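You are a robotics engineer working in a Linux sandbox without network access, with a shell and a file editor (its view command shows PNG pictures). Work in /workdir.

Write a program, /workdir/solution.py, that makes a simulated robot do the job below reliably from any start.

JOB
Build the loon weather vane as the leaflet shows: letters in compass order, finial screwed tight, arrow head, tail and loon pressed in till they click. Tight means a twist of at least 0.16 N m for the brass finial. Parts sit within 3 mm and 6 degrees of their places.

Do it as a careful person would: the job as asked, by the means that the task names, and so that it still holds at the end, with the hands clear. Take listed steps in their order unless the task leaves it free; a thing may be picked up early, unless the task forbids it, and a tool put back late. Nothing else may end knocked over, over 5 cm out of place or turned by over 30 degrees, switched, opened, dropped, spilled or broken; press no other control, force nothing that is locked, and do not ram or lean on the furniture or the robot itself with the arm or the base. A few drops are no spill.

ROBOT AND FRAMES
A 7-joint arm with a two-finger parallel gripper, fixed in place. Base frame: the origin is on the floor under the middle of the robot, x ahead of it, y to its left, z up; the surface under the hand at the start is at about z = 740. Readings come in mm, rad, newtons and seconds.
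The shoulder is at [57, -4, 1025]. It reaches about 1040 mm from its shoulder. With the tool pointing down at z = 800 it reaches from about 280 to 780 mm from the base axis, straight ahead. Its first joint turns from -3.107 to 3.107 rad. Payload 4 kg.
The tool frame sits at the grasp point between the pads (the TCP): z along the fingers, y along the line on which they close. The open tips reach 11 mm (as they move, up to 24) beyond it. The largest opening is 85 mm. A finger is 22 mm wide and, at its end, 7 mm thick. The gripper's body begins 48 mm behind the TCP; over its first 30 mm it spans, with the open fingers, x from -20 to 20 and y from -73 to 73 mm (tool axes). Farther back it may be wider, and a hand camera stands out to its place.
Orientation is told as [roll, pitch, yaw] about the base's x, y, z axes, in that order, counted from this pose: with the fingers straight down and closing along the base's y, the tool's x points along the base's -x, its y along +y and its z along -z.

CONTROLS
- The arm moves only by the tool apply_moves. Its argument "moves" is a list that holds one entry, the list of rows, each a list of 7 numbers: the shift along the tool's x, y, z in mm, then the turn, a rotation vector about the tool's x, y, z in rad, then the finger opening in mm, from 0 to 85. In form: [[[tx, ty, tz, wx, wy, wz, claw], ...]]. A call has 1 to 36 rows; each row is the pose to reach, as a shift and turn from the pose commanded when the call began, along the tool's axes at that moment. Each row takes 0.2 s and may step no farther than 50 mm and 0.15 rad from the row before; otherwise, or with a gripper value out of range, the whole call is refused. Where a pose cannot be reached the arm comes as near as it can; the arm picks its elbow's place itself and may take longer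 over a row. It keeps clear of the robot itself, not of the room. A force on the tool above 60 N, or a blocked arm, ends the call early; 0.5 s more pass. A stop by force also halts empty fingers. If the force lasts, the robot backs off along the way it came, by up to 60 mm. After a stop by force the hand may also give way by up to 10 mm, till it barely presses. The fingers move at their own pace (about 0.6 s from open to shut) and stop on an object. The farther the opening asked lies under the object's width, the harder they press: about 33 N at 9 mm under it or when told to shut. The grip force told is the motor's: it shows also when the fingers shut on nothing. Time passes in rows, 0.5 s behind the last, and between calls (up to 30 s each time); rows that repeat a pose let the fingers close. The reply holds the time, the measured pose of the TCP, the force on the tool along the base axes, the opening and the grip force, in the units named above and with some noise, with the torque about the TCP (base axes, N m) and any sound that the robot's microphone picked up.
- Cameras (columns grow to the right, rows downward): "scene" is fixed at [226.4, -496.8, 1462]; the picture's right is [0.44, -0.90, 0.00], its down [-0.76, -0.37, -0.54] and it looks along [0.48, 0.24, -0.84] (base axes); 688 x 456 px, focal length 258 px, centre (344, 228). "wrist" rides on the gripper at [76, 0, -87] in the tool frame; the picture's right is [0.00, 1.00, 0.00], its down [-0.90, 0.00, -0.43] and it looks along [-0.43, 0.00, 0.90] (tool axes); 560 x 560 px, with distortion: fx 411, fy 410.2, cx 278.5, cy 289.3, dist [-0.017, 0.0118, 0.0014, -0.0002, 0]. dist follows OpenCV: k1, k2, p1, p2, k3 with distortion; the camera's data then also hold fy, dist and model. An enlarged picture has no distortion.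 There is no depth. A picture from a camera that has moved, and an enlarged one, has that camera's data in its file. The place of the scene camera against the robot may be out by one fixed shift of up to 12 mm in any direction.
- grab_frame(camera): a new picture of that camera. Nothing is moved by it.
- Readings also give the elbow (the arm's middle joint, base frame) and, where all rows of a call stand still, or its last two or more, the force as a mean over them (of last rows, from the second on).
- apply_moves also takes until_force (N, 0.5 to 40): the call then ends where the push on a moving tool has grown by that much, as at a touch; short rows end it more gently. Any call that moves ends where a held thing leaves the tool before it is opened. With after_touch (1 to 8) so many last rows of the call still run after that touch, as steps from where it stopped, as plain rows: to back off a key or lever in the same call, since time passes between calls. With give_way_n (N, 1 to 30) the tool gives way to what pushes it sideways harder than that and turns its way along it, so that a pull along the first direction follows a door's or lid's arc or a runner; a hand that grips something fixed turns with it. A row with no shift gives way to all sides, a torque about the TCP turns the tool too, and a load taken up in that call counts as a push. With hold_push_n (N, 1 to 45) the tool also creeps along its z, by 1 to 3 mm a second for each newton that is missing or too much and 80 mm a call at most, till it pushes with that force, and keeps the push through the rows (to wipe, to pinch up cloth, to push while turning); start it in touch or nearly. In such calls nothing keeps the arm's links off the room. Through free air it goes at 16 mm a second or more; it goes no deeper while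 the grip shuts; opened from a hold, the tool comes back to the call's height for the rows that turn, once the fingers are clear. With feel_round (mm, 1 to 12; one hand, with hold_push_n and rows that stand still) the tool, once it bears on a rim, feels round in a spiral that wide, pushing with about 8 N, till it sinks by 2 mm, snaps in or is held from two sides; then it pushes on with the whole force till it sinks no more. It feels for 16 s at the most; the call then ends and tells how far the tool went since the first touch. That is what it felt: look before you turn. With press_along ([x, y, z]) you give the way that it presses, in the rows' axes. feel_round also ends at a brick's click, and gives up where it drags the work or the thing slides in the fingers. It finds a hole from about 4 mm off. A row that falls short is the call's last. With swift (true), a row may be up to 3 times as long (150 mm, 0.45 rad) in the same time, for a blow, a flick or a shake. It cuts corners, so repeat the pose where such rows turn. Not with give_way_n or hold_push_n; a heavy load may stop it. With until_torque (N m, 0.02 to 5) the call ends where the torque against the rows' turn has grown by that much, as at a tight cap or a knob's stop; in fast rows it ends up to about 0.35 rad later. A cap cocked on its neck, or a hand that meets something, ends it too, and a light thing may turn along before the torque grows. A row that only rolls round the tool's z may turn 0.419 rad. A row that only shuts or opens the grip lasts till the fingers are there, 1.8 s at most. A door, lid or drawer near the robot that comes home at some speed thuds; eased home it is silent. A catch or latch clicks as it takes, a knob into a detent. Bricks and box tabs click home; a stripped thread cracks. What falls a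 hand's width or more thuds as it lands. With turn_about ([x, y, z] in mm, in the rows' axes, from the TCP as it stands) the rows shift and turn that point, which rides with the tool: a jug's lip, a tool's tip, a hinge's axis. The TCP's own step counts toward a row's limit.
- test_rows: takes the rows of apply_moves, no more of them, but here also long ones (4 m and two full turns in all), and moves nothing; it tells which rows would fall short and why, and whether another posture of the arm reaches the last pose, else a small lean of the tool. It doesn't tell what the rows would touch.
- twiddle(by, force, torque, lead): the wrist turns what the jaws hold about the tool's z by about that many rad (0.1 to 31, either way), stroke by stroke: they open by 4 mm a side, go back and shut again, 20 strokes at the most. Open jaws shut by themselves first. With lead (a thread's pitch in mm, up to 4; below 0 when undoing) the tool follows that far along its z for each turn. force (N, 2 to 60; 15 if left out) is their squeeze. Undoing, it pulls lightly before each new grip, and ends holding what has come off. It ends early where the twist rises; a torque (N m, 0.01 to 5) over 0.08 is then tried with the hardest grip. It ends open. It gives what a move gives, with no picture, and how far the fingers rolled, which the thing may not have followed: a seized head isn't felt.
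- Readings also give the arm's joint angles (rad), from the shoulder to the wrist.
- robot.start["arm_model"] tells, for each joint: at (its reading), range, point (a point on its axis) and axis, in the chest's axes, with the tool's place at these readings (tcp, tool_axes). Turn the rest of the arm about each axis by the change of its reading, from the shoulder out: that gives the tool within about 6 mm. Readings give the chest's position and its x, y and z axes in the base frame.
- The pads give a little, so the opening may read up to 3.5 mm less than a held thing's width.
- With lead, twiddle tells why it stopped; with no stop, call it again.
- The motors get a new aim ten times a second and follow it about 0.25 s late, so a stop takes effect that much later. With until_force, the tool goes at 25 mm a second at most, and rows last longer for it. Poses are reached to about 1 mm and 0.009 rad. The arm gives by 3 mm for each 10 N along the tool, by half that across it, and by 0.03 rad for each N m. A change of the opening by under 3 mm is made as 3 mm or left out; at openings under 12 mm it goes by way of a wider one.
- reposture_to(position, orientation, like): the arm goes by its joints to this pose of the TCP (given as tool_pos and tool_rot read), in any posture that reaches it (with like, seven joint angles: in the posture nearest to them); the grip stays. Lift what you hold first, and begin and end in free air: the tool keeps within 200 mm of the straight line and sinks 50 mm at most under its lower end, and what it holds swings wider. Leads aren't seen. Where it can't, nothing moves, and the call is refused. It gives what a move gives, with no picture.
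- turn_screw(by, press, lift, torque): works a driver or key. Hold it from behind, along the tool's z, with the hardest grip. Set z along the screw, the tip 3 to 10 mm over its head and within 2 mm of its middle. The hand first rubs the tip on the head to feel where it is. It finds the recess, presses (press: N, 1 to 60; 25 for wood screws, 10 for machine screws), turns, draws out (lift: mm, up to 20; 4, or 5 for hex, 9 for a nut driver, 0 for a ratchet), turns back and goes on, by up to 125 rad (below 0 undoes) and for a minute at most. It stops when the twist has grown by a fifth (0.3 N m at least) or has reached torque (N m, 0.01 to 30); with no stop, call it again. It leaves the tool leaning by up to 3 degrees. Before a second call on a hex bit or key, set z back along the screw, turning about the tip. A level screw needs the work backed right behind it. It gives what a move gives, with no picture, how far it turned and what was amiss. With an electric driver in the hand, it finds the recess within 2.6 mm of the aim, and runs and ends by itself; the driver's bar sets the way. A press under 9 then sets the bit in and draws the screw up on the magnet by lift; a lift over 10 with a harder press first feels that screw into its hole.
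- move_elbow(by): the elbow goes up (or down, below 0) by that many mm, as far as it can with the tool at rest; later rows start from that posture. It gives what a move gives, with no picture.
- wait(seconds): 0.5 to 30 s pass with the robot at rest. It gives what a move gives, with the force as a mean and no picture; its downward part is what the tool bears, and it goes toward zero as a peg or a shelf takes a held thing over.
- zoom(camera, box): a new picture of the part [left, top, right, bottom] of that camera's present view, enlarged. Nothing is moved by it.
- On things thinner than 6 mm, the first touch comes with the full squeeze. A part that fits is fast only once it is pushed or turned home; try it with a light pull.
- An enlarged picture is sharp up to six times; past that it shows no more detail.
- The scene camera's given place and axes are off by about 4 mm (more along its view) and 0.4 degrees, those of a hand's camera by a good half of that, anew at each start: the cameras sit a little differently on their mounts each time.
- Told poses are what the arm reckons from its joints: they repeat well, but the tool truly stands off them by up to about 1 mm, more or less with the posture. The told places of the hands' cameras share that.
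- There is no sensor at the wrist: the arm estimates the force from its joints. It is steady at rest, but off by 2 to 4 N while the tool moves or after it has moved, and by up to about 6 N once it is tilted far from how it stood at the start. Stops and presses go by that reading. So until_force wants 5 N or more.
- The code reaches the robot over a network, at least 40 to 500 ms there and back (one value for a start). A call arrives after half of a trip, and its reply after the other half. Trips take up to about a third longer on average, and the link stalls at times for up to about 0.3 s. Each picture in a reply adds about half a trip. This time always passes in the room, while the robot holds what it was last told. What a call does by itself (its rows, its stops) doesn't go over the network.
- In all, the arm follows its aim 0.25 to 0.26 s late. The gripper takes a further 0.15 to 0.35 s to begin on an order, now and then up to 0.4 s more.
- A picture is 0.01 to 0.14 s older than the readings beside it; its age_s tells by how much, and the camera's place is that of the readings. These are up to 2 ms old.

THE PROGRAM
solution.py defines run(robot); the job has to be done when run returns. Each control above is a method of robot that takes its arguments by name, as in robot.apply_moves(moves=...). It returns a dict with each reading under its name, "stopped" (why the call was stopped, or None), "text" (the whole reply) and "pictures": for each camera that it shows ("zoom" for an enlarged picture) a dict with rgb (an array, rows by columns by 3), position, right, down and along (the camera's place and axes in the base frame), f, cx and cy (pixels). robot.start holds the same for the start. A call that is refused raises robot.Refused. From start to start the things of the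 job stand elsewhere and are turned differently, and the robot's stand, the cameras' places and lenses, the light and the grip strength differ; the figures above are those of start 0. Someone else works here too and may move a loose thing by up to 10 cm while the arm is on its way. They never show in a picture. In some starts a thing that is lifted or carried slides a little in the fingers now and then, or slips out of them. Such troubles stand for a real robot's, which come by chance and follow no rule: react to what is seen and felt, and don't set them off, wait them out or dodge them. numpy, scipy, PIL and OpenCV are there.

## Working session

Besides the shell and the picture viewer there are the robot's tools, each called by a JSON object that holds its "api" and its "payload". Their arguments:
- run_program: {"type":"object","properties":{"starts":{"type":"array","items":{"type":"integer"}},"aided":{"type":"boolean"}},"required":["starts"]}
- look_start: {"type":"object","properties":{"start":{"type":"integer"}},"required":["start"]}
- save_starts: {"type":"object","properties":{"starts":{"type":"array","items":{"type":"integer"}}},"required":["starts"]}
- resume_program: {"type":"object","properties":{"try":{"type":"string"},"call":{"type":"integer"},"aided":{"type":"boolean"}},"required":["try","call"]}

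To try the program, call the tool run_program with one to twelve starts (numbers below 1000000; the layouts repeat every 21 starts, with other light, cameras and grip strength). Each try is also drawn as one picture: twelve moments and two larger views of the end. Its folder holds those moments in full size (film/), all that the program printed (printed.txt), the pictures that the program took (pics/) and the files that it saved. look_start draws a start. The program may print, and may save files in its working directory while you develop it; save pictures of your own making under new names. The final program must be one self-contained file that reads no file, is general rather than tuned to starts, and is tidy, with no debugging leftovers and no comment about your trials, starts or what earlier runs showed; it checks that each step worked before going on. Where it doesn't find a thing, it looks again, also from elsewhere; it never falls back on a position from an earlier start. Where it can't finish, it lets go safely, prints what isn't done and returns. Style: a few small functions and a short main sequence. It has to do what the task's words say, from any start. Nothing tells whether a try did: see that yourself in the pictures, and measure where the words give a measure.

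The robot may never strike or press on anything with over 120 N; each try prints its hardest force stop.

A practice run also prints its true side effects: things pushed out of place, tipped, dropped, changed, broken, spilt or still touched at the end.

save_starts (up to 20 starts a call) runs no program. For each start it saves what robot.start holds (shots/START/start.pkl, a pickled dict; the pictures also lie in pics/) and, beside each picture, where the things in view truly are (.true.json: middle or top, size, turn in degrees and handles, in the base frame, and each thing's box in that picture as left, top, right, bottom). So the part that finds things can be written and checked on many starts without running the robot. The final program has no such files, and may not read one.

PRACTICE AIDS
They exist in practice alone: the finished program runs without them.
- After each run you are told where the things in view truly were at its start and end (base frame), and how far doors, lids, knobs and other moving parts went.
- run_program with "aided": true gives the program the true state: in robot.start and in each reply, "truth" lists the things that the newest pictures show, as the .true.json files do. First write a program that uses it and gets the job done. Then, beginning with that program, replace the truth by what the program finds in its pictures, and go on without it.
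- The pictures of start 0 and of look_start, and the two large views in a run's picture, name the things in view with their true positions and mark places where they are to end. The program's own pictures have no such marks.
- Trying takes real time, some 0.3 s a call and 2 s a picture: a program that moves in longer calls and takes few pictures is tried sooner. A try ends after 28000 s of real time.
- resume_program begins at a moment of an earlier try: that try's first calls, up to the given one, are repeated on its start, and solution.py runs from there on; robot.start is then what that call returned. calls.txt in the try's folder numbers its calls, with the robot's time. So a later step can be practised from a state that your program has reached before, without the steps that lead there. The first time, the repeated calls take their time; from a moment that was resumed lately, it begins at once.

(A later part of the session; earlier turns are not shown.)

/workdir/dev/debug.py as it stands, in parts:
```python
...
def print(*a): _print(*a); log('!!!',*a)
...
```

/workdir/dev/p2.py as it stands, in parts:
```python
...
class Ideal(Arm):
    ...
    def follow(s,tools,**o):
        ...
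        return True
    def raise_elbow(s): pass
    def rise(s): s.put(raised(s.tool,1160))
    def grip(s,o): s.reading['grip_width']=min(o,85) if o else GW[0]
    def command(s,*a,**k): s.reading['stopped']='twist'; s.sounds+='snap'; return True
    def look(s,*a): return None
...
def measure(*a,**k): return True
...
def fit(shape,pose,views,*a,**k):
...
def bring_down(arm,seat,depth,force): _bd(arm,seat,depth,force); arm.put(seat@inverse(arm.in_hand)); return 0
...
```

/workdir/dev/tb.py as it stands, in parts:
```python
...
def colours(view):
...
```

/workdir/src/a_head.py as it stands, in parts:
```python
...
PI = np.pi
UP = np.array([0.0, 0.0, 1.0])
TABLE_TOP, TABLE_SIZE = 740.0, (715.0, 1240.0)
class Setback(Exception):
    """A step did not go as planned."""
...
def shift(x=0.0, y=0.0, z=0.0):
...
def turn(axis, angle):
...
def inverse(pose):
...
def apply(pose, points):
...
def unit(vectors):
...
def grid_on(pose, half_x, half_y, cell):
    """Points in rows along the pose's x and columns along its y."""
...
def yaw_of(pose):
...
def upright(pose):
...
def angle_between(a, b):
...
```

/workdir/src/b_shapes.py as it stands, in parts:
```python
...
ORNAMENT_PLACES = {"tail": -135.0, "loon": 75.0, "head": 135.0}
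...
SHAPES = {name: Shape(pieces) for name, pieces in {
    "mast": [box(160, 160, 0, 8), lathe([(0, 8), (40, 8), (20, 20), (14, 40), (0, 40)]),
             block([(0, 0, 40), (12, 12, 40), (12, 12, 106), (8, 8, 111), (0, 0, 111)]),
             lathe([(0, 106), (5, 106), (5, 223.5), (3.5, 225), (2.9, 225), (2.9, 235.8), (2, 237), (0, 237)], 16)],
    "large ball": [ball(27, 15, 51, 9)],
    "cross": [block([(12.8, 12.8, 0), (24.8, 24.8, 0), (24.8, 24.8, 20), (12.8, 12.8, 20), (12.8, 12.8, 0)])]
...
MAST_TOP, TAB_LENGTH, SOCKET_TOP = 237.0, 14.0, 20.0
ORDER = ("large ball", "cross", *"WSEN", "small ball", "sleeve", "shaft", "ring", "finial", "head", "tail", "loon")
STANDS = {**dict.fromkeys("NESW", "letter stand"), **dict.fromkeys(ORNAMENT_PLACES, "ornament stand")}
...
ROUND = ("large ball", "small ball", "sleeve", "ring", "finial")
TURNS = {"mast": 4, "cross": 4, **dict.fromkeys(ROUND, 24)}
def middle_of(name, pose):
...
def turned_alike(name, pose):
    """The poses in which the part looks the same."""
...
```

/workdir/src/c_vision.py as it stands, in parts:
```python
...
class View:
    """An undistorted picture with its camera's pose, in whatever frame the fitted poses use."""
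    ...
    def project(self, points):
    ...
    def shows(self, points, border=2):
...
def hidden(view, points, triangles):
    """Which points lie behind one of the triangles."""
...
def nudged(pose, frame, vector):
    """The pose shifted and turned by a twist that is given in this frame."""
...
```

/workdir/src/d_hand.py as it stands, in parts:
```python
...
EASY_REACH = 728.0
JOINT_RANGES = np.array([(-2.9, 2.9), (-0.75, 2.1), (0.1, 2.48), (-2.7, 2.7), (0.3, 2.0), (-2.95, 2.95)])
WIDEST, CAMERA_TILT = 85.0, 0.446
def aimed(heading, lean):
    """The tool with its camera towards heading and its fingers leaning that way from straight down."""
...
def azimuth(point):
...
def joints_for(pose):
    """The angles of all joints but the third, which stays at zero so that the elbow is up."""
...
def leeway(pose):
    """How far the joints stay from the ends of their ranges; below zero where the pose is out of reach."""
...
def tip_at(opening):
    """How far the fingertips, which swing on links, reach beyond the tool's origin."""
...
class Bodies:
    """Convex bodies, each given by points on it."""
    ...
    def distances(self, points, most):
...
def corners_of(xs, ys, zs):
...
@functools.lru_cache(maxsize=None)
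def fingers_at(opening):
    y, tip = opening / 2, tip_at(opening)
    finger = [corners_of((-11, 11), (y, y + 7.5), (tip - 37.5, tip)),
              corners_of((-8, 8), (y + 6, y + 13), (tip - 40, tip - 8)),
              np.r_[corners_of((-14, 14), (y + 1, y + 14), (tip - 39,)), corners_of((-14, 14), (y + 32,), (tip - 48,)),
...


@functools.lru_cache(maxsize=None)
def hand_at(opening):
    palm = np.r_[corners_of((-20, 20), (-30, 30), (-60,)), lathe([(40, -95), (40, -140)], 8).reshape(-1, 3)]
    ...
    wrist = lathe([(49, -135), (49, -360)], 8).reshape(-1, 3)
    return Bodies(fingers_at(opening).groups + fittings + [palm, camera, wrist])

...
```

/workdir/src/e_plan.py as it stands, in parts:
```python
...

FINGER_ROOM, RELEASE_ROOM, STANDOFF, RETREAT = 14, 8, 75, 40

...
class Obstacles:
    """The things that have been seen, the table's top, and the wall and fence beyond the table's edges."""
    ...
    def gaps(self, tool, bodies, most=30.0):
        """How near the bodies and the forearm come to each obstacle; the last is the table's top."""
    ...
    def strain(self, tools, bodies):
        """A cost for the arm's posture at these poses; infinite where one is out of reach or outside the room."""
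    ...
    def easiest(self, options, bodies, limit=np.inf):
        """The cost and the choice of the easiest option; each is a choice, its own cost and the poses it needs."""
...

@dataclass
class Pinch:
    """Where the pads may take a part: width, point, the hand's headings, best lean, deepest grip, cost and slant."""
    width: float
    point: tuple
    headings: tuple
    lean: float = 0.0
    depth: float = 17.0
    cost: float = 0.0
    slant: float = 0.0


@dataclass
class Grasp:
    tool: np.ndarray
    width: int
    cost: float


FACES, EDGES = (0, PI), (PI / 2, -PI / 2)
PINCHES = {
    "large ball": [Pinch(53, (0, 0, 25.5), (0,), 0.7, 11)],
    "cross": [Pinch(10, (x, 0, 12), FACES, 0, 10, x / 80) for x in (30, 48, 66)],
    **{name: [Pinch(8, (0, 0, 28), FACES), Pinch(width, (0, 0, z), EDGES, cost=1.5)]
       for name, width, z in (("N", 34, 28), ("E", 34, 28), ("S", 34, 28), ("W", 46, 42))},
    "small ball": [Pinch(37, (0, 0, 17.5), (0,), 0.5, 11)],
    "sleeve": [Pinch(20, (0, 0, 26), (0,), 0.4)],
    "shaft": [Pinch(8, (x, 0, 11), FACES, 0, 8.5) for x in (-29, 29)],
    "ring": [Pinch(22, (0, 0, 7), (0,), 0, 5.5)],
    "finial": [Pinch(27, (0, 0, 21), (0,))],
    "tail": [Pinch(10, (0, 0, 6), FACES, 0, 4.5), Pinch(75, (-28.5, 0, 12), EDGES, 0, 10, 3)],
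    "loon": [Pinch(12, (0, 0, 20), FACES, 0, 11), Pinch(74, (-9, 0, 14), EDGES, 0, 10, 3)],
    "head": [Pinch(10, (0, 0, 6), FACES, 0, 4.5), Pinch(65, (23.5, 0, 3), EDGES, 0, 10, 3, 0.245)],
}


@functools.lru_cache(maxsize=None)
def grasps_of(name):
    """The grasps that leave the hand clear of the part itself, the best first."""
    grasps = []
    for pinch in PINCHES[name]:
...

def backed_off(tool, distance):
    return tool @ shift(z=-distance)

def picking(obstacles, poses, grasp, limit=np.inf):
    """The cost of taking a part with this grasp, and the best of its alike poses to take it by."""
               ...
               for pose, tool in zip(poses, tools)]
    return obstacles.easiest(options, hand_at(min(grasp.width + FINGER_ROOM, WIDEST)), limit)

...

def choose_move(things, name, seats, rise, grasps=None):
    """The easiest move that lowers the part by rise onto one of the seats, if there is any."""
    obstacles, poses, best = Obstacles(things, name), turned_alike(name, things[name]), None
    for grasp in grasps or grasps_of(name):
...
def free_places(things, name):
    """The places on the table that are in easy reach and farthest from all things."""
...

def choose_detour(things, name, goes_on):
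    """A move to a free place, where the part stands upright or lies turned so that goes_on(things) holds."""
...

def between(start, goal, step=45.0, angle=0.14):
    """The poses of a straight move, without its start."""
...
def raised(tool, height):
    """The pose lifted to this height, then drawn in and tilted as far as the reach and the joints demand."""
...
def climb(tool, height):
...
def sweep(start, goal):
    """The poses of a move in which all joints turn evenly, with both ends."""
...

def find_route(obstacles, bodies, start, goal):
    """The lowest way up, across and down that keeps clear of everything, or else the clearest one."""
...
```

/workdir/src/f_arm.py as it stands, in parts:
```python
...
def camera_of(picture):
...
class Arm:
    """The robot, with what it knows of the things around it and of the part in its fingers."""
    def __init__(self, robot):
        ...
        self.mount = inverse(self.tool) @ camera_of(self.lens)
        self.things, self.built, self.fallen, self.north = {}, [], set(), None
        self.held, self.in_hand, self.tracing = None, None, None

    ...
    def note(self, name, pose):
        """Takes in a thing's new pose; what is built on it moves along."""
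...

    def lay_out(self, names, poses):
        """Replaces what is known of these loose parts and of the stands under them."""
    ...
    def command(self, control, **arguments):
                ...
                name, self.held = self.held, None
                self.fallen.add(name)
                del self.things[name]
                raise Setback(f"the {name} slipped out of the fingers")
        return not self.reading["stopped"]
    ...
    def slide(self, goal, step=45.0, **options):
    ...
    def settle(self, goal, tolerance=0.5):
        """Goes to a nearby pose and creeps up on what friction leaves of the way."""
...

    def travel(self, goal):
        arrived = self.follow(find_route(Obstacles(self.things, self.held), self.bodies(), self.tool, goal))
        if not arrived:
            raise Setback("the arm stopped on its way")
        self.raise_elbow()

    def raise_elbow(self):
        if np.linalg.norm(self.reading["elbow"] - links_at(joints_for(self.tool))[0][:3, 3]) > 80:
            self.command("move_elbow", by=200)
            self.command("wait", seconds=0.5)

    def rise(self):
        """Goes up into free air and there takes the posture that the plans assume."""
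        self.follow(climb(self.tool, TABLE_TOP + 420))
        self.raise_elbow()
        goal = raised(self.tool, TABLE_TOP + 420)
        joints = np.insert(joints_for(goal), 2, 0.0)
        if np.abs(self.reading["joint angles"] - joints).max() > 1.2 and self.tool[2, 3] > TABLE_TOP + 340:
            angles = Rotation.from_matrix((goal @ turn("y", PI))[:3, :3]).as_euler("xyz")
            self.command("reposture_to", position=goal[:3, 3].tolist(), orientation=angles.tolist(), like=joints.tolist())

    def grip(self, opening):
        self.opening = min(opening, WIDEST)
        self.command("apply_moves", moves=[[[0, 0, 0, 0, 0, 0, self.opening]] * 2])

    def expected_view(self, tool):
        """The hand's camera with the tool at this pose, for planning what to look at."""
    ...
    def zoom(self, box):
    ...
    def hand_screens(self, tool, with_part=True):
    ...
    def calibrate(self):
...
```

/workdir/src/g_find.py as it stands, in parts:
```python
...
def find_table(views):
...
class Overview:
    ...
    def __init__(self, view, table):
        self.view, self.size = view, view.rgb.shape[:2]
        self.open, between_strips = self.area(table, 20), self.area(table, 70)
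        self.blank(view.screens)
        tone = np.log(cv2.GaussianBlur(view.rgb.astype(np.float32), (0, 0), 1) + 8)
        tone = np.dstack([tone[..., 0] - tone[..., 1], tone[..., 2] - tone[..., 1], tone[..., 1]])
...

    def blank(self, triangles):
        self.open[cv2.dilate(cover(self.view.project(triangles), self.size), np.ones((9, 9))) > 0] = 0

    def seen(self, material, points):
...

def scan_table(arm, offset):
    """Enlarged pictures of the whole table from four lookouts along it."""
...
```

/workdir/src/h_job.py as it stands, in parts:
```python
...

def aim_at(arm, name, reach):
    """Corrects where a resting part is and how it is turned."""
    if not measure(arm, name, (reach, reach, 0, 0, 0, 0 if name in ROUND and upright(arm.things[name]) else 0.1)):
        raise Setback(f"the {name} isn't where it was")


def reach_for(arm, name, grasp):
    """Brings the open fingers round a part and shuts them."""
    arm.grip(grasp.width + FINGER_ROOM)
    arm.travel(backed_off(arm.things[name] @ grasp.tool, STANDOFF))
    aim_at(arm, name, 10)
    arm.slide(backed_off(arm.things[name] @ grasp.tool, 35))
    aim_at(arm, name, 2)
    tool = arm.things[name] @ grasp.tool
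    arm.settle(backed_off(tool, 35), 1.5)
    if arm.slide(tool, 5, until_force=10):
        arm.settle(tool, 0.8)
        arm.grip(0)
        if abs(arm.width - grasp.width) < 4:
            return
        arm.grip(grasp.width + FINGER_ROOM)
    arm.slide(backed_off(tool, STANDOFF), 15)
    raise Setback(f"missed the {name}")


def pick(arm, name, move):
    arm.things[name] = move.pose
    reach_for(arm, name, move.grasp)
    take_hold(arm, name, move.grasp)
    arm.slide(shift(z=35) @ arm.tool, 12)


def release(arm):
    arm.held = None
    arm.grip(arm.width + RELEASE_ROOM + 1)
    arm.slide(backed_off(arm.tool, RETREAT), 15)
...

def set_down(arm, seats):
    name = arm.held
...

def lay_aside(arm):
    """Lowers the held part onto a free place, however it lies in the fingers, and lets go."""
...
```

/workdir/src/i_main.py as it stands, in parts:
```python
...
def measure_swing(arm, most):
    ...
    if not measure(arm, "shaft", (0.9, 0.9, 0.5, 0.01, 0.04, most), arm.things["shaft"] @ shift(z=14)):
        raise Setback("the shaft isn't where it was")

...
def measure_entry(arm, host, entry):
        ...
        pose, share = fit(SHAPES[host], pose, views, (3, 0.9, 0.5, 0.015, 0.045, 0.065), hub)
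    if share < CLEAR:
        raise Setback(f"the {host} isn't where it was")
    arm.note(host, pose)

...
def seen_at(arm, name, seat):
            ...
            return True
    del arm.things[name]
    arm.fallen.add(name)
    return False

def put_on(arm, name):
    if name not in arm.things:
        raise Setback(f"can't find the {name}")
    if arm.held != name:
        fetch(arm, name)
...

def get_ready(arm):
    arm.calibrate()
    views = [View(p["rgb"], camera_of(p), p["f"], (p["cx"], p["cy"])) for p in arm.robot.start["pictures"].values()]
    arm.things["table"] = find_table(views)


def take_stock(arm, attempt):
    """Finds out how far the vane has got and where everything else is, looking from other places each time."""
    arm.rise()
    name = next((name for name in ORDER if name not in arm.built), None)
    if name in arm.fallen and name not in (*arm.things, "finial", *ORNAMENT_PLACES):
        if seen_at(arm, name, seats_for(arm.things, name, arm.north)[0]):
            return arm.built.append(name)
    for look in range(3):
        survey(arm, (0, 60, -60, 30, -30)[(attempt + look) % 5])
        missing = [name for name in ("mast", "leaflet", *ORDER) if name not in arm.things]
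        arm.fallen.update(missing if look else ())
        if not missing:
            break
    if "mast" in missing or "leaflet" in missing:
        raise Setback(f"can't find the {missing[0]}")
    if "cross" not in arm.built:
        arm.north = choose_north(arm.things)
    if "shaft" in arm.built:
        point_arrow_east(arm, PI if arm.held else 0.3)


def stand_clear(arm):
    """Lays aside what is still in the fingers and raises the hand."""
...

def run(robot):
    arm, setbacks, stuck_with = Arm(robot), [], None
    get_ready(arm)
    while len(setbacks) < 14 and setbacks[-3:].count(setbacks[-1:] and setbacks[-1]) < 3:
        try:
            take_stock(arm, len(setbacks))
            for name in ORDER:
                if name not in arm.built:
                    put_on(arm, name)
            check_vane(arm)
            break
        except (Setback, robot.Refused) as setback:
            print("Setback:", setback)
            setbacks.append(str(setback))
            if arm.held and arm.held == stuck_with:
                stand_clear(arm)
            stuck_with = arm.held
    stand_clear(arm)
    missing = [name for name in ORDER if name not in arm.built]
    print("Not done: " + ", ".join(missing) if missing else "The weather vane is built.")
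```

View /tmp/m.png

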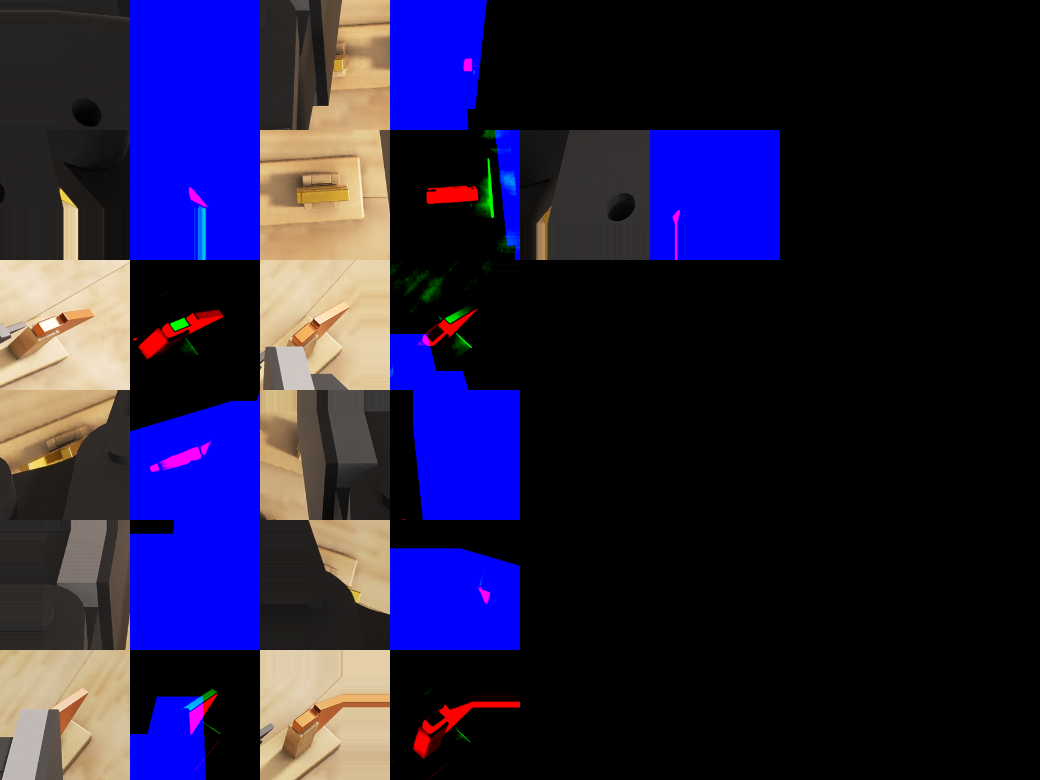

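```bash
cd /workdir; cp -r src /tmp/src_v5; python - <<'E'
import re
def sub(f,a,b):
    s=open(f).read(); assert s.count(a)==1,(f,a,s.count(a)); open(f,'w').write(s.replace(a,b))
f='src/d_hand.py'
sub(f,'''def fingers_at(opening):
    y, tip = opening / 2, tip_at(opening)
    finger = [corners_of((-11, 11), (y, y + 7.5), (tip - 37.5, tip)),
              corners_of(''','''def fingers_at(opening, shut=None):
    """The fingers at this opening, with the room that their pads sweep in closing to shut."""
    y, tip = opening / 2, tip_at(opening)
    pad = [corners_of((-x, x), (gap / 2, gap / 2 + 7.5), (tip_at(gap) - 37.5, tip_at(gap) - back))
           for gap in (opening, shut or opening) for x, back in ((11, 2.8), (8.2, 0))]
    finger = [np.concatenate(pad),
              corners_of(''')
sub(f,'def hand_at(opening):','def hand_at(opening, shut=None):')
sub(f,'Bodies(fingers_at(opening).groups + fittings','Bodies(fingers_at(opening, shut).groups + fittings')
sub(f,'(-0.75, 2.1), (0.1','(-0.6, 2.1), (0.1')
f='src/e_plan.py'
s=open(f).read()
a=s.index('@dataclass\nclass Pinch'); b=s.index('def backed_off')
s=s[:a]+'''@dataclass
class Pinch:
    """Where the pads may take a part: the hand comes from these headings, best with this lean and depth of grip."""
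    width: int
    point: tuple
    headings: tuple
    lean: float = 0.0
    depth: float = 17.0
    cost: float = 0.0
    slant: float = 0.0
    corners: tuple = (0,)


@dataclass
class Grasp:
    tool: np.ndarray
    width: int
    cost: float


FACES, EDGES = (0, PI), (PI / 2, -PI / 2)


def by_edges(width, x, z, slant=0.0):
    """A pinch across a flat part's outline, for which a corner of the pads will do."""
    return Pinch(width, (x, 0, z), EDGES, 0.6, 6, 3 + abs(slant), slant, (-8, 0, 8))


def askew(z, depth, widths):
    """Pinches of a lying round part that close more and more along its axis; widths are given by slant."""
    return [Pinch(width, (0, 0, z), EDGES, 1.2, depth, 3, slant) for slant, width in widths.items()]


PINCHES = {
    "large ball": [Pinch(53, (0, 0, 25.5), (0,), 0.7, 11), *askew(25.5, 11, {0.5: 53, 1.05: 59, PI / 2: 51})],
    "cross": [Pinch(10, (x, 0, 12), FACES, 0, 10, x / 80) for x in (30, 48, 66)],
    **{name: [Pinch(8, (0, 0, 28), FACES), by_edges(width, 0, z)]
       for name, width, z in (("N", 34, 36), ("E", 34, 43), ("S", 34, 43), ("W", 46, 44))},
    "small ball": [Pinch(37, (0, 0, 17.5), (0,), 0.5, 11), *askew(17.5, 11, {0.5: 37, 1.05: 42, PI / 2: 35})],
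    "sleeve": [Pinch(20, (0, 0, 26), (0,), 0.4), *askew(20.5, 8, {PI / 2: 41})],
    "shaft": [*(Pinch(8, (x, 0, 11), FACES, 0, 8.5) for x in (-29, 29)),
              Pinch(24, (0, 0, 23), tuple(np.arange(8) * PI / 4), 0, 6, 2.5, 0, (-8, 0, 8))],
    "ring": [Pinch(22, (0, 0, 7), (0,), 0, 5.5), Pinch(22, (0, 0, 4.5), (0,), 0.6, 5, 2, 0, (-8, 8))],
    "finial": [Pinch(27, (0, 0, 21), (0,)), *askew(23, 11, {PI / 2: 46})],
    "tail": [Pinch(10, (0, 0, 6), FACES, 0, 4.5), Pinch(8, (-26, 0, 3), FACES, 0, 12, 2),
             by_edges(75, -28.5, 9), by_edges(50, -42, -10, PI / 2)],
    "loon": [Pinch(12, (0, 0, 20), FACES, 0, 11), by_edges(74, -9, 14), by_edges(19, -22, 17, PI / 2)],
    "head": [Pinch(10, (0, 0, 6), FACES, 0, 4.5), Pinch(8, (25, 0, -2), FACES, 0, 10, 2),
             by_edges(64, 23, -2, 0.19), by_edges(44, 11.5, -8, PI / 2)],
}


@functools.lru_cache(maxsize=None)
def grasps_of(name):
    """The grasps that leave the hand clear of the part itself, the best first."""
    grasps, leans = [], np.arange(-23, 25) * PI / 24
    for pinch in PINCHES[name]:
        hand = hand_at(min(pinch.width + RELEASE_ROOM, WIDEST))
        for heading, lean, corner, share in itertools.product(pinch.headings, leans, pinch.corners, (1, 0.85, 0.7, 0.5)):
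            tool = shift(*pinch.point) @ turn("y", pinch.slant) @ aimed(heading, lean)
            tool = tool @ shift(corner, 0, share * pinch.depth - tip_at(pinch.width))
            cost = pinch.cost + 0.5 * abs(lean - pinch.lean) + np.clip(-lean, 0, 1) + 1.2 * (1 - share)
            if hand.distances(apply(inverse(tool), SHAPES[name].points), 5.0).min() > 0:
                grasps.append(Grasp(tool, pinch.width, cost))
    return sorted(grasps, key=lambda grasp: grasp.cost)


'''+s[b:]
a=s.index('def picking'); b=s.index('@dataclass\nclass Move')
s=s[:a]+'''def handy(poses, grasp):
    """The poses, each with its tool and a cost, in which the fingers come from above and close about level."""
    tools = np.array(poses) @ grasp.tool
    return [(poses[k], tools[k], 3 * abs(tools[k, 2, 1]))
            for k in np.flatnonzero((tools[:, 2, 2] < 0.15) & (np.abs(tools[:, 2, 1]) < 0.55))]


def picking(obstacles, poses, grasp, limit=np.inf):
    """The cost of taking a part with this grasp, and the best of its alike poses to take it by."""
    options = [(pose, cost, [tool, backed_off(tool, 30), backed_off(tool, STANDOFF), shift(z=LIFT) @ tool])
               for pose, tool, cost in handy(poses, grasp)]
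    return obstacles.easiest(options, hand_at(min(grasp.width + FINGER_ROOM, WIDEST), grasp.width), limit)


def placing(obstacles, seats, grasp, rise, limit=np.inf):
    """The cost of lowering a part by rise with this grasp and letting go, and the best of the seats for it."""
    options = [(seat, cost, [shift(z=z) @ tool for z in np.linspace(0, rise, 2 + int(rise / 50))]
                + [backed_off(tool, RETREAT / 2), backed_off(tool, RETREAT)]) for seat, tool, cost in handy(seats, grasp)]
    return obstacles.easiest(options, hand_at(min(grasp.width + RELEASE_ROOM, WIDEST), grasp.width), limit)


'''+s[b:]
s=s.replace('FINGER_ROOM, RELEASE_ROOM, STANDOFF, RETREAT = 14, 8, 75, 40','FINGER_ROOM, RELEASE_ROOM, STANDOFF, LIFT, RETREAT = 14, 8, 75, 35, 40')
s=s.replace('''def choose_move(things''','''def lying_alike(name, pose):
    """The poses in which the part looks the same, also end for end."""
    poses = turned_alike(name, pose)
    if name in ROUND and name != "finial" and not upright(pose):
        poses += turned_alike(name, pose @ shift(z=2 * SHAPES[name].middle[2]) @ turn("x", PI))
    return poses


def choose_move(things''')
s=s.replace('Obstacles(things, name), turned_alike(name, things[name]), None','Obstacles(things, name), lying_alike(name, things[name]), None')
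a=s.index('def choose_detour'); b=s.index('def between')
s=s[:a]+'''def standing_stops(things, name, places):
    """The poses in which a part can be left upright: in its stand if it has one, else at the places."""
    if name in STANDS:
        stand = things.get(f"{STANDS[name]}:{name}")
        return [] if stand is None else [stand, stand @ turn("z", PI)]
    return [shift(*place) @ turn("z", k * PI / 6) for place in places for k in range(max(12 // TURNS.get(name, 1), 1))]


def choose_detour(things, name, goes_on):
    """A move that stands the part up so that goes_on(things) holds, or else lays it down so that this can follow."""
    obstacles, poses = Obstacles(things, name), lying_alike(name, things[name])
    grasps = [grasp for grasp in grasps_of(name) if picking(obstacles, poses, grasp)[1] is not None]
    places = free_places(things, name)
    standing = (stop for stop in standing_stops(things, name, places) if goes_on({**things, name: stop}))
    standing = list(itertools.islice(standing, 4))
    for stop in standing if grasps else ():
        move = choose_move(things, name, turned_alike(name, stop), 25, grasps)
        if move:
            return move
    as_it_lies = shift(*-middle_of(name, things[name])[:2]) @ things[name]
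    as_it_lies = shift(z=-apply(as_it_lies, SHAPES[name].corners)[:, 2].min()) @ as_it_lies
    standing = [seat for stop in standing for seat in turned_alike(name, stop)]
    for place, k in itertools.product(places if grasps else (), (0, 6, 3, 9, 1, 7, 4, 10, 2, 8, 5, 11)):
        stop = shift(*place) @ turn("z", k * PI / 6) @ as_it_lies
        later, move = {**things, name: stop}, choose_move(things, name, lying_alike(name, stop), 25, grasps)
        if move and (standing and choose_move(later, name, standing, 25) or goes_on(later)):
            return move
    raise Setback(f"the {name} lies where no grasp leads on")


'''+s[b:]
a=s.index('def find_route')
s=s[:a]+'''def shortfall(obstacles, bodies, tools, wanted):
    return max(np.max(wanted - obstacles.gaps(tool, bodies)) for tool in tools)


def way_out(obstacles, bodies, tool, wanted):
    """The shortest retreat, along the fingers or level, after which the way up is clear; it begins at the tool."""
    ways, retreats = [-tool[:3, 2]] + [turn("z", k * PI / 4)[:3, 0] for k in range(8)], []
    for steps, way in [(0, UP), *itertools.product((2, 4, 6, 9), ways)]:
        retreat = [shift(*20 * step * way) @ tool for step in range(steps + 1)]
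        if steps == 0 or leeway(retreat[-1]) > 0:
            retreats.append((shortfall(obstacles, bodies, retreat + climb(retreat[-1], TABLE_TOP + 330), wanted), retreat))
            if retreats[-1][0] <= 0:
                break
    return min(retreats, key=lambda retreat: retreat[0])[1]


def find_route(obstacles, bodies, start, goal):
    """The lowest way out, up, across and down that keeps clear of everything, or else the clearest one."""
    wanted = np.minimum(np.minimum(obstacles.gaps(start, bodies), obstacles.gaps(goal, bodies)) - 1, 25)
    if np.linalg.norm(start[:3, 3] - goal[:3, 3]) < 120 and shortfall(obstacles, bodies, sweep(start, goal), wanted) <= 0:
        return sweep(start, goal)[1:]
    ends, routes = [way_out(obstacles, bodies, tool, np.minimum(wanted, 8)) for tool in (start, goal)], []
    for height in TABLE_TOP + np.arange(6, 13) * 35:
        up, down = [end + climb(end[-1], height) for end in ends]
        route = up[1:-1] + sweep(up[-1], down[-1]) + down[-2::-1]
        routes.append((shortfall(obstacles, bodies, route, wanted), route))
        if routes[-1][0] <= 0:
            break
    route = min(routes, key=lambda route: route[0])[1]
    if shortfall(obstacles, bodies, route, np.minimum(wanted, 3)) > 0:
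        raise Setback("no clear way for the arm")
    return route
'''
open(f,'w').write(s)
E
cat dev/p3.py; cd dev; time python - <<'E'
exec(open("lib.py").read())
for n in ORDER:
    t=time.time(); g=grasps_of(n); print(n,len(g),{w:sum(x.width==w for x in g) for w in sorted({x.width for x in g})},f'{time.time()-t:.1f}s')
E
```

```text
exec(open('p2.py').read().split("if __name__")[0])
def draw(th,label,tools=()):
    k=.42; im=np.full((760,640,3),255,np.uint8); px=lambda p:np.round(np.stack([(p[...,0]+100)*k+20,380-p[...,1]*k*1+np.clip(th['table'][1,3],-300,300)*k*.8],-1)).astype(np.int32)
    cv2.polylines(im,[px(apply(th['table'],np.array([(1,1,0),(-1,1,0),(-1,-1,0),(1,-1,0)])*(*np.array(TABLE_SIZE)/2,0)))],1,(0,0,0))
    cv2.polylines(im,[px(apply(th['table'],np.array([(-1,1,0),(1,1,0),(1,-1,0)])*(*np.array(TABLE_SIZE)/2,0)))],0,(0,0,255),2)
    for r in (5,300,500,700): cv2.circle(im,tuple(map(int,px(SHOULDER))),int(r*k),(200,200,200))
    for n,p in th.items():
        if n=='table': continue
        for piece in SHAPES[n.split(':')[0]].pieces: cv2.fillConvexPoly(im,cv2.convexHull(px(apply(p,piece.reshape(-1,3)))),(150,200,220) if ':' in n else (0,0,255) if n=='finial' else (90,90,90)) if ':' not in n else cv2.polylines(im,[cv2.convexHull(px(apply(p,piece.reshape(-1,3))))],1,(0,150,200))
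        if ':' not in n: cv2.putText(im,n[:5],tuple(map(int,px(p[:3,3])+(6,-6))),0,.4,(200,0,0))
    if 'finial' in th: cv2.line(im,*[tuple(map(int,px(apply(th['finial'],(0,0,z))))) for z in (0,90)],(0,0,255))
    cv2.putText(im,label,(5,20),0,.7,(0,0,0),2); return im
if __name__=='__main__':
    ims=[draw(world(st),str(st)) for st in map(int,sys.argv[1:])]; ims+=[ims[0]*0]*(-len(ims)%3)
    cv2.imwrite('/tmp/m.png',np.concatenate([np.concatenate(ims[i:i+3],1) for i in range(0,len(ims),3)]))
large ball 1344 {51: 384, 53: 576, 59: 384} 0.4s
cross 813 {10: 813} 0.3s
W 1536 {8: 384, 46: 1152} 0.3s
S 1536 {8: 384, 34: 1152} 0.3s
E 1536 {8: 384, 34: 1152} 0.3s
N 1536 {8: 384, 34: 1152} 0.3s
small ball 1344 {35: 384, 37: 576, 42: 384} 0.3s
sleeve 576 {20: 192, 41: 384} 0.1s
shaft 2360 {8: 400, 24: 1960} 1.1s
ring 576 {22: 576} 0.1s
finial 576 {27: 192, 46: 384} 0.1s
head 3072 {8: 384, 10: 384, 44: 1152, 64: 1152} 0.7s
tail 3050 {8: 384, 10: 384, 50: 1152, 75: 1130} 0.5s
loon 2056 {12: 384, 19: 744, 74: 928} 0.5s
real	0m6.699s
user	0m6.692s
sys	0m0.108s
```

```bash
cd /workdir; cat > dev/ed.py <<'E'
def sub(f,a,b):
    f='/workdir/src/'+f; s=open(f).read(); assert s.count(a)==1,(f,a,s.count(a)); open(f,'w').write(s.replace(a,b))
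def cut(f,a,b,new):
    """replace from a up to (not including) b; b None = end"""
    f='/workdir/src/'+f; s=open(f).read(); assert s.count(a)==1,(f,a,s.count(a)); i=s.index(a); j=len(s) if b is None else s.index(b,i+1)
    open(f,'w').write(s[:i]+new+s[j:])
E
cd dev; python - <<'E'
from ed import *
f='g_find.py'
sub(f,'''        self.open, between_strips = self.area(table, 20), self.area(table, 70)
        self.blank(view.screens)
''','''        self.open, between_strips = self.area(table, 20), self.area(table, 70)
        self.open[self.behind(view.screens)] = 0
''')
sub(f,'''    def blank(self, triangles):
        self.open[cv2.dilate(cover(self.view.project(triangles), self.size), np.ones((9, 9))) > 0] = 0
''','''    def behind(self, triangles):
        return cv2.dilate(cover(self.view.project(triangles), self.size), np.ones((9, 9))) > 0

    def blank(self, name, pose):
        """Leaves a known thing out; of the mast, on whose plate a part may lie, only its own colours."""
        for mask in (self.materials["iron"], self.glare) if name == "mast" else (self.open,):
            mask[self.behind(apply(pose, SHAPES[name].triangles))] = 0
''')
cut(f,'def scan_table',None,'''def viewing(arm, point, heading, slant, distance):
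    """The tool's pose in which the camera looks at a point, slanting from straight down towards heading."""
    tool = aimed(heading, CAMERA_TILT + slant)
    return shift(*point - apply(tool @ arm.mount, (0, 0, distance))) @ tool


def scan_from(arm, tool):
    """Goes to a lookout and takes enlarged pictures of all that it shows of the table."""
    arm.travel(tool)
    whole, views = arm.expected_view(arm.tool), []
    pixels = whole.project(grid_on(arm.things["table"], *np.array(TABLE_SIZE) / 2 + 40, 20))
    for corner in itertools.product(range(3), repeat=2):
        tile = len(whole.rgb) / 3 * np.r_[corner, np.add(corner, 1)]
        if np.all((pixels > tile[:2]) & (pixels < tile[2:]), axis=-1).sum() > 20:
            views.append(arm.zoom(tile))
            views[-1].screens = arm.hand_screens(arm.tool)
    return views


def searching(arm):
    """Yields lookouts, each showing most of what has been seen least, first near where the lost things were."""
    table, screens, options = arm.things["table"], arm.screens(None), []
    cells = grid_on(table @ shift(z=10), *np.array(TABLE_SIZE) / 2 - 15, 30).reshape(-1, 3)
    wanted = 0.003 + sum(np.exp(-np.linalg.norm((cells - place)[:, :2], axis=1) / 90) for place in arm.lost.values())
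    for spot, heading, slant in itertools.product(grid_on(table, 240, 480, 160).reshape(-1, 3), range(6), (-0.4, 0.15, 0.55)):
        tool = viewing(arm, spot, azimuth(spot) + heading * PI / 3, slant, 520)
        if Obstacles({"table": table}).strain([tool], arm.bodies()) < 0.2:
            view = arm.expected_view(tool)
            shown = view.shows(cells, 25) & (np.linalg.norm(cells - view.eye, axis=1) < 680)
            shown[shown] = ~hidden(view, cells[shown], np.concatenate([screens, arm.hand_screens(tool)]))
            options.append((tool, view.eye, shown))
    while options:
        tool, eye, shown = max(options, key=lambda option: wanted @ option[2])
        wanted = np.where(shown, 0.25, 1) * wanted
        options = [option for option in options if np.linalg.norm(option[1] - eye) > 130]
        yield tool


def side_view(arm, name, elsewhere=False):
    """The easiest pose from which the camera has a clear, slanting view of a part."""
    pose, options = arm.things[name], []
    middle, points, screens = middle_of(name, pose), apply(pose, SHAPES[name].points[::7]), arm.screens(name)
    joints, eye = joints_for(arm.tool), arm.expected_view(arm.tool).eye
    for heading, slant in itertools.product(np.arange(18) * PI / 9, (-0.95, -0.75, -0.45, 0.4, 0.6, 0.8)):
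        tool = viewing(arm, middle, heading, slant, 280)
        view = arm.expected_view(tool)
        if leeway(tool) > 0 and np.linalg.norm(view.eye - eye) > 150 * elsewhere:
            blocked = hidden(view, points, np.concatenate([screens, arm.hand_screens(tool)])).mean()
            sight = unit(view.eye - middle) @ pose[:3, :3]
            facing = np.hypot(*sight[:2]) if name in TURNS else abs(sight[1])
            options.append((tool, 4 * (blocked + 1 - facing) + 0.15 * np.abs(joints_for(tool) - joints).max(), [tool]))
    tool = Obstacles(arm.things, arm.held).easiest(options, arm.bodies())[1]
    if tool is None:
        raise Setback(f"found no view of the {name}")
    return tool


def look_closer(arm, name, poses, lost):
    """Scores the likely poses of a part, and of the lost letters that it might be, by pictures from the side."""
    middle, views, found = middle_of(name, poses[0]), [], []
    for look in range(1 + (name in arm.fallen)):
        arm.travel(side_view(arm, name, elsewhere=look > 0))
        views.append(arm.look(middle, 2 * SHAPES[name].radius + 35, name))
    names = [other for other in "NESW" if other in lost] if name in "NESW" and upright(poses[0]) else [name]
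    for other, pose, yaw in itertools.product(names, poses, (0, PI)):
        pose = nudged(pose, shift(*middle_of(name, pose)), (0, 0, 0, 0, 0, yaw))
        frame = shift(*middle_of(name, pose)) @ turn("z", yaw_of(pose))
        pose, share = fit(SHAPES[other], pose, views, (8, 8, 0, 0, 0, 0.13), frame, 2)
        found.append((share, other, pose))
    found.sort(key=lambda match: -match[0])
    for share, other, pose in found[:4] if name in arm.fallen and found[0][0] < 0.66 else ():
        pose, share = fit(SHAPES[other], shift(z=6) @ pose, views, (6, 6, 9, 0.38, 0.38, 0.13))
        found.append((share - 0.06, other, pose))
    return found


def find_parts(overviews, table, wanted, least):
    """The likely poses, best first, of things that are given with the ways they may rest.

    Each find is blanked out, which uncovers the less plain ones.
    """
    poses, new = {}, True
    while new:
        found = [match for name in wanted if name not in poses for match in matches(overviews, table, name, wanted[name])]
        new = best_of(found, max([least] + [0.45 * match[0] for match in found]))
        for name, best in new.items():
            poses[name] = [best]
            for _, other, pose in sorted(found, key=lambda match: -match[0]):
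                if other == name and np.linalg.norm(middle_of(name, pose) - middle_of(name, best)) < 24:
                    poses[name] += [pose] * all(np.abs(pose[2, :3] - known[2, :3]).max() > 0.1 for known in poses[name])
            for overview in overviews:
                overview.blank(name, best)
    return poses


def find_lost(arm, views):
    """Finds what these pictures show of the lost things, and looks closer where a pose doesn't show from afar."""
    table, lost = arm.things["table"], set(arm.lost)
    overviews = [overview for overview in (Overview(view, table) for view in views) if overview.wood > 0.03]
    for name, overview in itertools.product(arm.things.keys() & SHAPES.keys() - lost - {arm.held}, overviews):
        overview.blank(name, arm.things[name])
    furniture = {"leaflet": [turn("z", yaw_of(table) - PI / 2)], "mast": [np.eye(4)]}
    for name, poses in find_parts(overviews, table, {name: furniture[name] for name in furniture if name in lost}, 0.04).items():
        known = arm.things.get(name, np.eye(4))
        arm.find(name, min(turned_alike(name, poses[0]), key=lambda pose: angle_between(pose, known)))
    finds = find_parts(overviews, table, {name: rests(name, name in arm.fallen) for name in ORDER if name in lost}, 0.12)
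    arm.things.update({name: poses[0] for name, poses in finds.items()})
    unsure = [name for name in finds if name in (*arm.fallen, *STANDS, "shaft", "finial")]
    try:
        found = [match for name in sorted(unsure, key=lambda name: azimuth(arm.things[name][:3, 3]))
                 for match in look_closer(arm, name, finds[name], lost)]
    finally:
        sure = {name: pose for name, pose in ((name, arm.things.pop(name)) for name in finds) if name not in unsure}
    for name, pose in {**sure, **best_of(found, 0.47)}.items():
        backwards = name == "W" and upright(pose) and pose[:3, 0] @ table[:3, 1] > 0
        arm.find(name, pose @ turn("z", PI * backwards))


def survey(arm):
    """Finds the table, the leaflet, the mast and the parts from four lookouts along the table."""
    table = arm.things["table"]
    places = [apply(table, (-110, y, 0)) for y in (-450, -150, 150, 450)]
    places.sort(key=lambda place: -place[1] * apply(inverse(table), arm.tool[:3, 3])[1])
    views = [view for place in places for view in scan_from(arm, lookout(place))]
    arm.things["table"] = find_table(views)
    find_lost(arm, views)


def search(arm):
    """Looks for the lost things from one place after another; what doesn't show up may have fallen over."""
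    if not arm.held:
        arm.grip(WIDEST)
    lookouts = searching(arm)
    for _ in range(5):
        find_lost(arm, [view for tool in itertools.islice(lookouts, 2) for view in scan_from(arm, tool)])
        arm.fallen.update(arm.lost)
        if not arm.lost:
            return
    raise Setback("can't find the " + " and the ".join(arm.lost))
''')
f='f_arm.py'
sub(f,'''self.things, self.built, self.fallen, self.north = {}, [], set(), None
''','''self.things, self.lost, self.fallen, self.built, self.north = {}, {}, set(), [], None
''')
cut(f,'    def lay_out','    def command','''    def find(self, name, pose):
        """Takes in where a lost thing is, and with a part that stands in a holder, where that is."""
        del self.lost[name]
        self.note(name, pose)
        if name in STANDS and upright(pose):
            self.things[f"{STANDS[name]}:{name}"] = pose

    def lose(self, name, fallen=False):
        """Notes that a thing has to be looked for, and where it was last."""
        self.lost[name] = middle_of(name, self.things[name] if name == "mast" else self.things.pop(name))
        if fallen:
            self.fallen.add(name)

''')
sub(f,'''                self.fallen.add(name)
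                del self.things[name]
''','''                self.lose(name, fallen=True)
''')
cut(f,'    def travel','    def raise_elbow','''    def travel(self, goal):
        if self.twisted():
            self.rise()
        if not self.follow(find_route(Obstacles(self.things, self.held), self.bodies(), self.tool, goal)):
            raise Setback("the arm stopped on its way")
        self.raise_elbow()

    def twisted(self):
        """Tells whether the arm has drifted far from the posture that the plans assume."""
        return np.abs(self.reading["joint angles"] - np.insert(joints_for(self.tool), 2, 0.0)).max() > 1.3

''')
cut(f,'    def rise','    def grip','''    def rise(self):
        """Goes up into free air and there takes the posture that the plans assume."""
        obstacles, bodies = Obstacles(self.things, self.held), self.bodies()
        way = way_out(obstacles, bodies, self.tool, np.minimum(obstacles.gaps(self.tool, bodies) - 1, 8))
        self.follow(way + climb(way[-1], TABLE_TOP + 420))
        self.raise_elbow()
        if self.twisted() and self.tool[2, 3] > TABLE_TOP + 340:
            goal = raised(self.tool, TABLE_TOP + 420)
            angles = Rotation.from_matrix((goal @ turn("y", PI))[:3, :3]).as_euler("xyz")
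            self.command("reposture_to", position=goal[:3, 3].tolist(), orientation=angles.tolist(),
                         like=np.insert(joints_for(goal), 2, 0.0).tolist())

''')
f='h_job.py'
cut(f,'def aim_at','def pick','''def aim_at(arm, name, reach):
    """Corrects where a resting part is and how it is turned; if it isn't there, nor are those in the same holder."""
    pose = arm.things[name]
    if not measure(arm, name, (reach, reach, 0, 0, 0, 0 if name in ROUND and upright(pose) else 0.13)):
        mates = [other for other in STANDS if STANDS[other] == STANDS.get(name) and name not in arm.fallen]
        for other in {name, *mates} & arm.things.keys() - set(arm.built):
            arm.lose(other)
        raise Setback(f"the {name} isn't where it was")


def reach_for(arm, name, grasp):
    """Brings the open fingers round a part and shuts them."""
    arm.grip(grasp.width + FINGER_ROOM)
    arm.travel(backed_off(arm.things[name] @ grasp.tool, STANDOFF))
    aim_at(arm, name, 10)
    arm.slide(backed_off(arm.things[name] @ grasp.tool, 35))
    aim_at(arm, name, 2)
    tool = arm.things[name] @ grasp.tool
    arm.settle(backed_off(tool, 35), 1.5)
    if arm.slide(tool, 5, until_force=10):
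        arm.settle(tool, 0.8)
    if np.linalg.norm(arm.tool[:3, 3] - tool[:3, 3]) < 3:
        arm.grip(0)
        if abs(arm.width - grasp.width) < 4:
            return
        arm.grip(grasp.width + FINGER_ROOM)
    arm.slide(backed_off(tool, STANDOFF), 15)
    if name not in arm.built:
        arm.lose(name, fallen=True)
    raise Setback(f"missed the {name}")


''')
sub(f,'arm.slide(shift(z=35) @ arm.tool, 12)','arm.slide(shift(z=LIFT) @ arm.tool, 12)')
cut(f,'def set_down','def lay_aside','''def nudges(arm, seat):
    """Yields the seat and places around it, for a part that has landed on a rim."""
    along, across = unit(np.cross(arm.tool[:3, 1], UP)), arm.tool[:3, 1]
    for step in (0 * along, 2 * along, -2 * along, 2 * across, -2 * across, 4 * along, -4 * along):
        yield shift(*step) @ seat


def set_down(arm, seats):
    """Puts the held part on the table or into its stand."""
    name = arm.held
    seat = hover_over(arm, seats, 25)
    depth, hover = TAB_LENGTH + 4 if name in STANDS and upright(seat) else 2, arm.tool
    for seat in nudges(arm, seat):
        if bring_down(arm, seat, depth, 6) < depth / 2 + 6:
            release(arm)
            arm.things[name] = seat
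            return arm.fallen.add(name)
        arm.slide(shift(z=hover[2, 3] - arm.tool[2, 3]) @ arm.tool, 5)
    raise Setback(f"can't set the {name} down")


''')
sub(f,'''    release(arm)
    arm.fallen.add(name)''','''    release(arm)
    arm.lose(name, fallen=True)
''')
f='i_main.py'
sub(f,'''        raise Setback("the shaft isn't where it was")''','''        arm.lose("mast")
        raise Setback("the shaft isn't where it was")''')
sub(f,'''    if share < CLEAR:
        raise''','''    if share < CLEAR:
        arm.lose("mast")
        raise''')
sub(f,'''    del arm.things[name]
    arm.fallen.add(name)
    return False''','''    arm.lose(name, fallen=True)
    return False''')
sub(f,'''    if name not in arm.things:
        raise Setback(f"can't find the {name}")
''','')
cut(f,'def get_ready','def stand_clear','''def get_ready(arm):
    """Checks the hand's camera and finds the table, on which everything is still to be found."""
    arm.calibrate()
    views = [View(p["rgb"], camera_of(p), p["f"], (p["cx"], p["cy"])) for p in arm.robot.start["pictures"].values()]
    arm.things["table"] = find_table(views)
    arm.lost = dict.fromkeys(("leaflet", "mast", *ORDER), arm.things["table"][:3, 3])


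def take_stock(arm):
    """Finds what is lost; a part that slipped over the vane may have fallen onto its seat."""
    arm.rise()
    if "mast" not in arm.things:
        survey(arm)
    name = next((name for name in ORDER if name not in arm.built), None)
    if name in arm.fallen and name in arm.lost and name not in ("finial", *ORNAMENT_PLACES):
        place, seat = arm.lost[name], seats_for(arm.things, name, arm.north)[0]
        if np.linalg.norm((place - seat[:3, 3])[:2]) < 60 and seen_at(arm, name, seat):
            del arm.lost[name]
            arm.built.append(name)
    if arm.lost:
        search(arm)
    if "cross" not in arm.built:
        arm.north = choose_north(arm.things)
    if "shaft" in arm.built:
        point_arrow_east(arm, PI if arm.held else 0.3)


''')
cut(f,'def run(robot)',None,'''def run(robot):
    arm, setbacks, stuck_with = Arm(robot), [], None
    get_ready(arm)
    while len(setbacks) < 25 and not (len(setbacks) >= 4 and len(set(setbacks[-4:])) == 1):
        try:
            take_stock(arm)
            for name in ORDER:
                if name not in arm.built:
                    put_on(arm, name)
            check_vane(arm)
            break
        except (Setback, robot.Refused) as setback:
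            print("Setback:", setback)
            setbacks.append(str(setback))
            if arm.held and arm.held == stuck_with:
                stand_clear(arm)
            stuck_with = arm.held
    stand_clear(arm)
    missing = [name for name in ORDER if name not in arm.built]
    print("Not done: " + ", ".join(missing) if missing else "The weather vane is built.")
''')
E
sed -i 's/hand_at(min(grasp.width + FINGER_ROOM, WIDEST))/&/' p2.py; (python p2.py 4 11 15 16 19 18 13 > /tmp/a.txt 2>&1 &  python p2.py 17 5 6 3 7 8 12 > /tmp/b.txt 2>&1; wait); cat /tmp/a.txt /tmp/b.txt
```

```text
Still running in the background as job /tmp/bash_jobs.1000/7daddad64f78 (pid 6621).
```

```bash
cat /tmp/a.txt /tmp/b.txt; uptime; ps aux --sort=-%cpu | head -4 | cut -c1-150
```

```text
4 large 0.3/53 cross 1.3/38 W 0.4/0 S 0.4/0 E 0.5/7 N 0.5/0 small 1.4/30 sleev 1.5/68 shaft 0.4/0 ring 2.5/-15 finia 2.0/38 finia 1.1/60 finia 0.8/0 head 1.7/0 tail 2.2/7 loon 0.5/0 | 511s cpu 87s
11 large 0.6/53 cross 1.3/38 W 0.4/0 S 0.4/0 E 0.5/7 N 0.5/0 small 1.1/30 sleev 0.8/22 shaft 0.4/0 ring 1.2/0 finia 4.1/0 finia 1.2/68 finia 0.8/0 head 1.7/0 tail 2.0/7 loon 0.5/0 | 502s cpu 88s
15 large 1.0/53 cross 1.3/-7 W 0.4/0 S 0.5/7 E 0.6/15 N 0.8/7 small 0.6/30 sleev 0.8/22 shaft 0.4/7 ring 1.3/0 finia 3.4/0 finia 1.4/68 finia 1.0/0 head 1.7/0 tail 2.5/15 loon 0.5/0 | 521s cpu 77s
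16 large 1.0/53 cross 1.4/-7 W 0.4/0 S 0.5/7 E 0.4/0 N 1.0/15 small 0.6/30 sleev 0.8/22 shaft 0.5/7 ring 1.6/7 finia 1.7/60 finia 1.2/68 finia 1.3/0 head 1.8/0 tail 2.6/15 <1 peeks> loon 0.6/0 | 506s cpu 91s
19 large 0.3/53 cross 1.3/-7 W 0.9/15 S 0.5/7 E 0.4/0 N 0.4/0 small 0.5/30 sleev 0.9/22 shaft 3.2/30 ring 1.4/0 finia 1.6/60 finia 1.0/45 finia 1.2/0 head 1.7/0 tail 3.4/30 loon 0.5/0 | 522s cpu 99s
18 large 0.3/53 cross 1.3/38 W 0.4/0 S 0.4/0 E 0.5/7 N 0.4/0 small 0.6/30 sleev 0.9/22 shaft 3.1/15 ring 1.2/0 finia 1.6/53 finia 0.8/0 head 1.7/0 tail 2.0/7 loon 0.5/0 | 469s cpu 85s
Traceback (most recent call last):
  File "/workdir/dev/p2.py", line 55, in <module>
    try: put_on(arm,n)
         ~~~~~~^^^^^^^
  File "/workdir/src/i_main.py", line 186, in put_on
    fetch(arm, name)
    ~~~~~^^^^^^^^^^^
  File "/workdir/src/i_main.py", line 56, in fetch
    move = direct_move(arm.things, name, arm.north)
  File "/workdir/src/i_main.py", line 37, in direct_move
    return choose_move(things, name, seats_for(things, name, north), rise_of(name), grasps)
  File "/workdir/src/e_plan.py", line 169, in choose_move
    obstacles, poses, best = Obstacles(things, name), lying_alike(name, things[name]), None
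                                                                        ~~~~~~^^^^^^
KeyError: 'ring'
17 large 0.6/53 cross 1.3/-7 W 0.4/0 S 1.0/15 E 0.4/0 N 0.5/7 small 0.6/30 sleev 0.8/22 shaft 0.5/7 ring 1.6/0 finia 1.1/60 finia 1.2/0 head 1.7/0 tail 3.9/-15 loon 1.3/15 | 507s cpu 100s
5 large 0.4/53 cross 1.9/22 W 0.4/0 S 0.5/7 E 0.4/0 N 0.9/15 small 0.6/30 sleev 0.8/22 shaft 0.4/7 ring 1.4/0 <1 peeks> finia 1.0/45 finia 1.2/0 <1 peeks> head 1.7/0 tail 2.6/15 <1 peeks> loon 0.6/0 | 462s cpu 88s
6 large 0.3/53 cross 1.6/22 <1 peeks> W 0.7/7 <1 peeks> S 0.5/7 E 0.4/0 N 1.0/15 small 0.6/30 sleev 0.8/22 shaft 0.8/15 <1 peeks> ring 1.6/7 finia 3.2/0 finia 1.5/68 finia 4.6/3 head 2.2/0 <1 peeks> tail 3.6/30 <1 peeks> loon 1.1/15 <1 peeks> | 482s cpu 76s
3 large 0.5/53 cross 1.6/38 W 0.4/0 S 1.0/7 E 0.4/0 N 0.5/7 small 0.7/30 sleev 1.2/30 shaft 0.5/7 ring 1.8/7 finia 3.2/0 finia 1.5/68 finia 1.1/0 head 1.9/0 <1 peeks> tail 2.0/0 <1 peeks> loon 0.7/0 | 517s cpu 96s
7 large 0.2/53 cross 1.3/30 W 0.9/15 S 0.4/0 E 0.4/0 N 0.5/7 small 0.7/30 sleev 0.8/22 shaft 0.9/30 ring 1.4/0 finia 2.3/-75 finia 1.0/45 finia 1.3/0 head 1.7/0 tail 3.4/30 loon 0.5/0 | 500s cpu 96s
8 large 0.3/53 cross 1.6/22 W 0.4/0 S 0.5/7 E 0.4/0 N 0.6/7 small 0.6/30 sleev 0.9/22 shaft 0.5/7 ring 2.0/7 finia 1.1/90 finia 1.6/68 finia 1.0/0 head 1.7/0 tail 2.2/7 <1 peeks> loon 0.5/0 | 489s cpu 147s
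12 large 0.8/53 cross 1.3/-7 W 0.4/0 S 0.5/7 E 0.4/0 N 0.4/0 small 0.6/30 sleev 2.1/0 shaft 0.8/22 ring 1.2/0 finia 3.2/0 finia 1.1/45 finia 0.8/0 head 1.8/0 tail 2.5/15 loon 0.5/0 | 507s cpu 58s
 14:19:21 up 10:58,  0 users,  load average: 0.75, 2.24, 1.55
USER       PID %CPU %MEM    VSZ   RSS TTY      STAT START   TIME COMMAND
root      5992  0.3  0.0      0     0 ?        I    12:26   0:27 [kdamond.0]
root         1  0.3  0.3  65976 13480 ?        S<Ll 03:21   2:01 /process_api --firecracker-init --addr 0.0.0.0:2024 --max-ws-buffer-size 32768 --bloc
```

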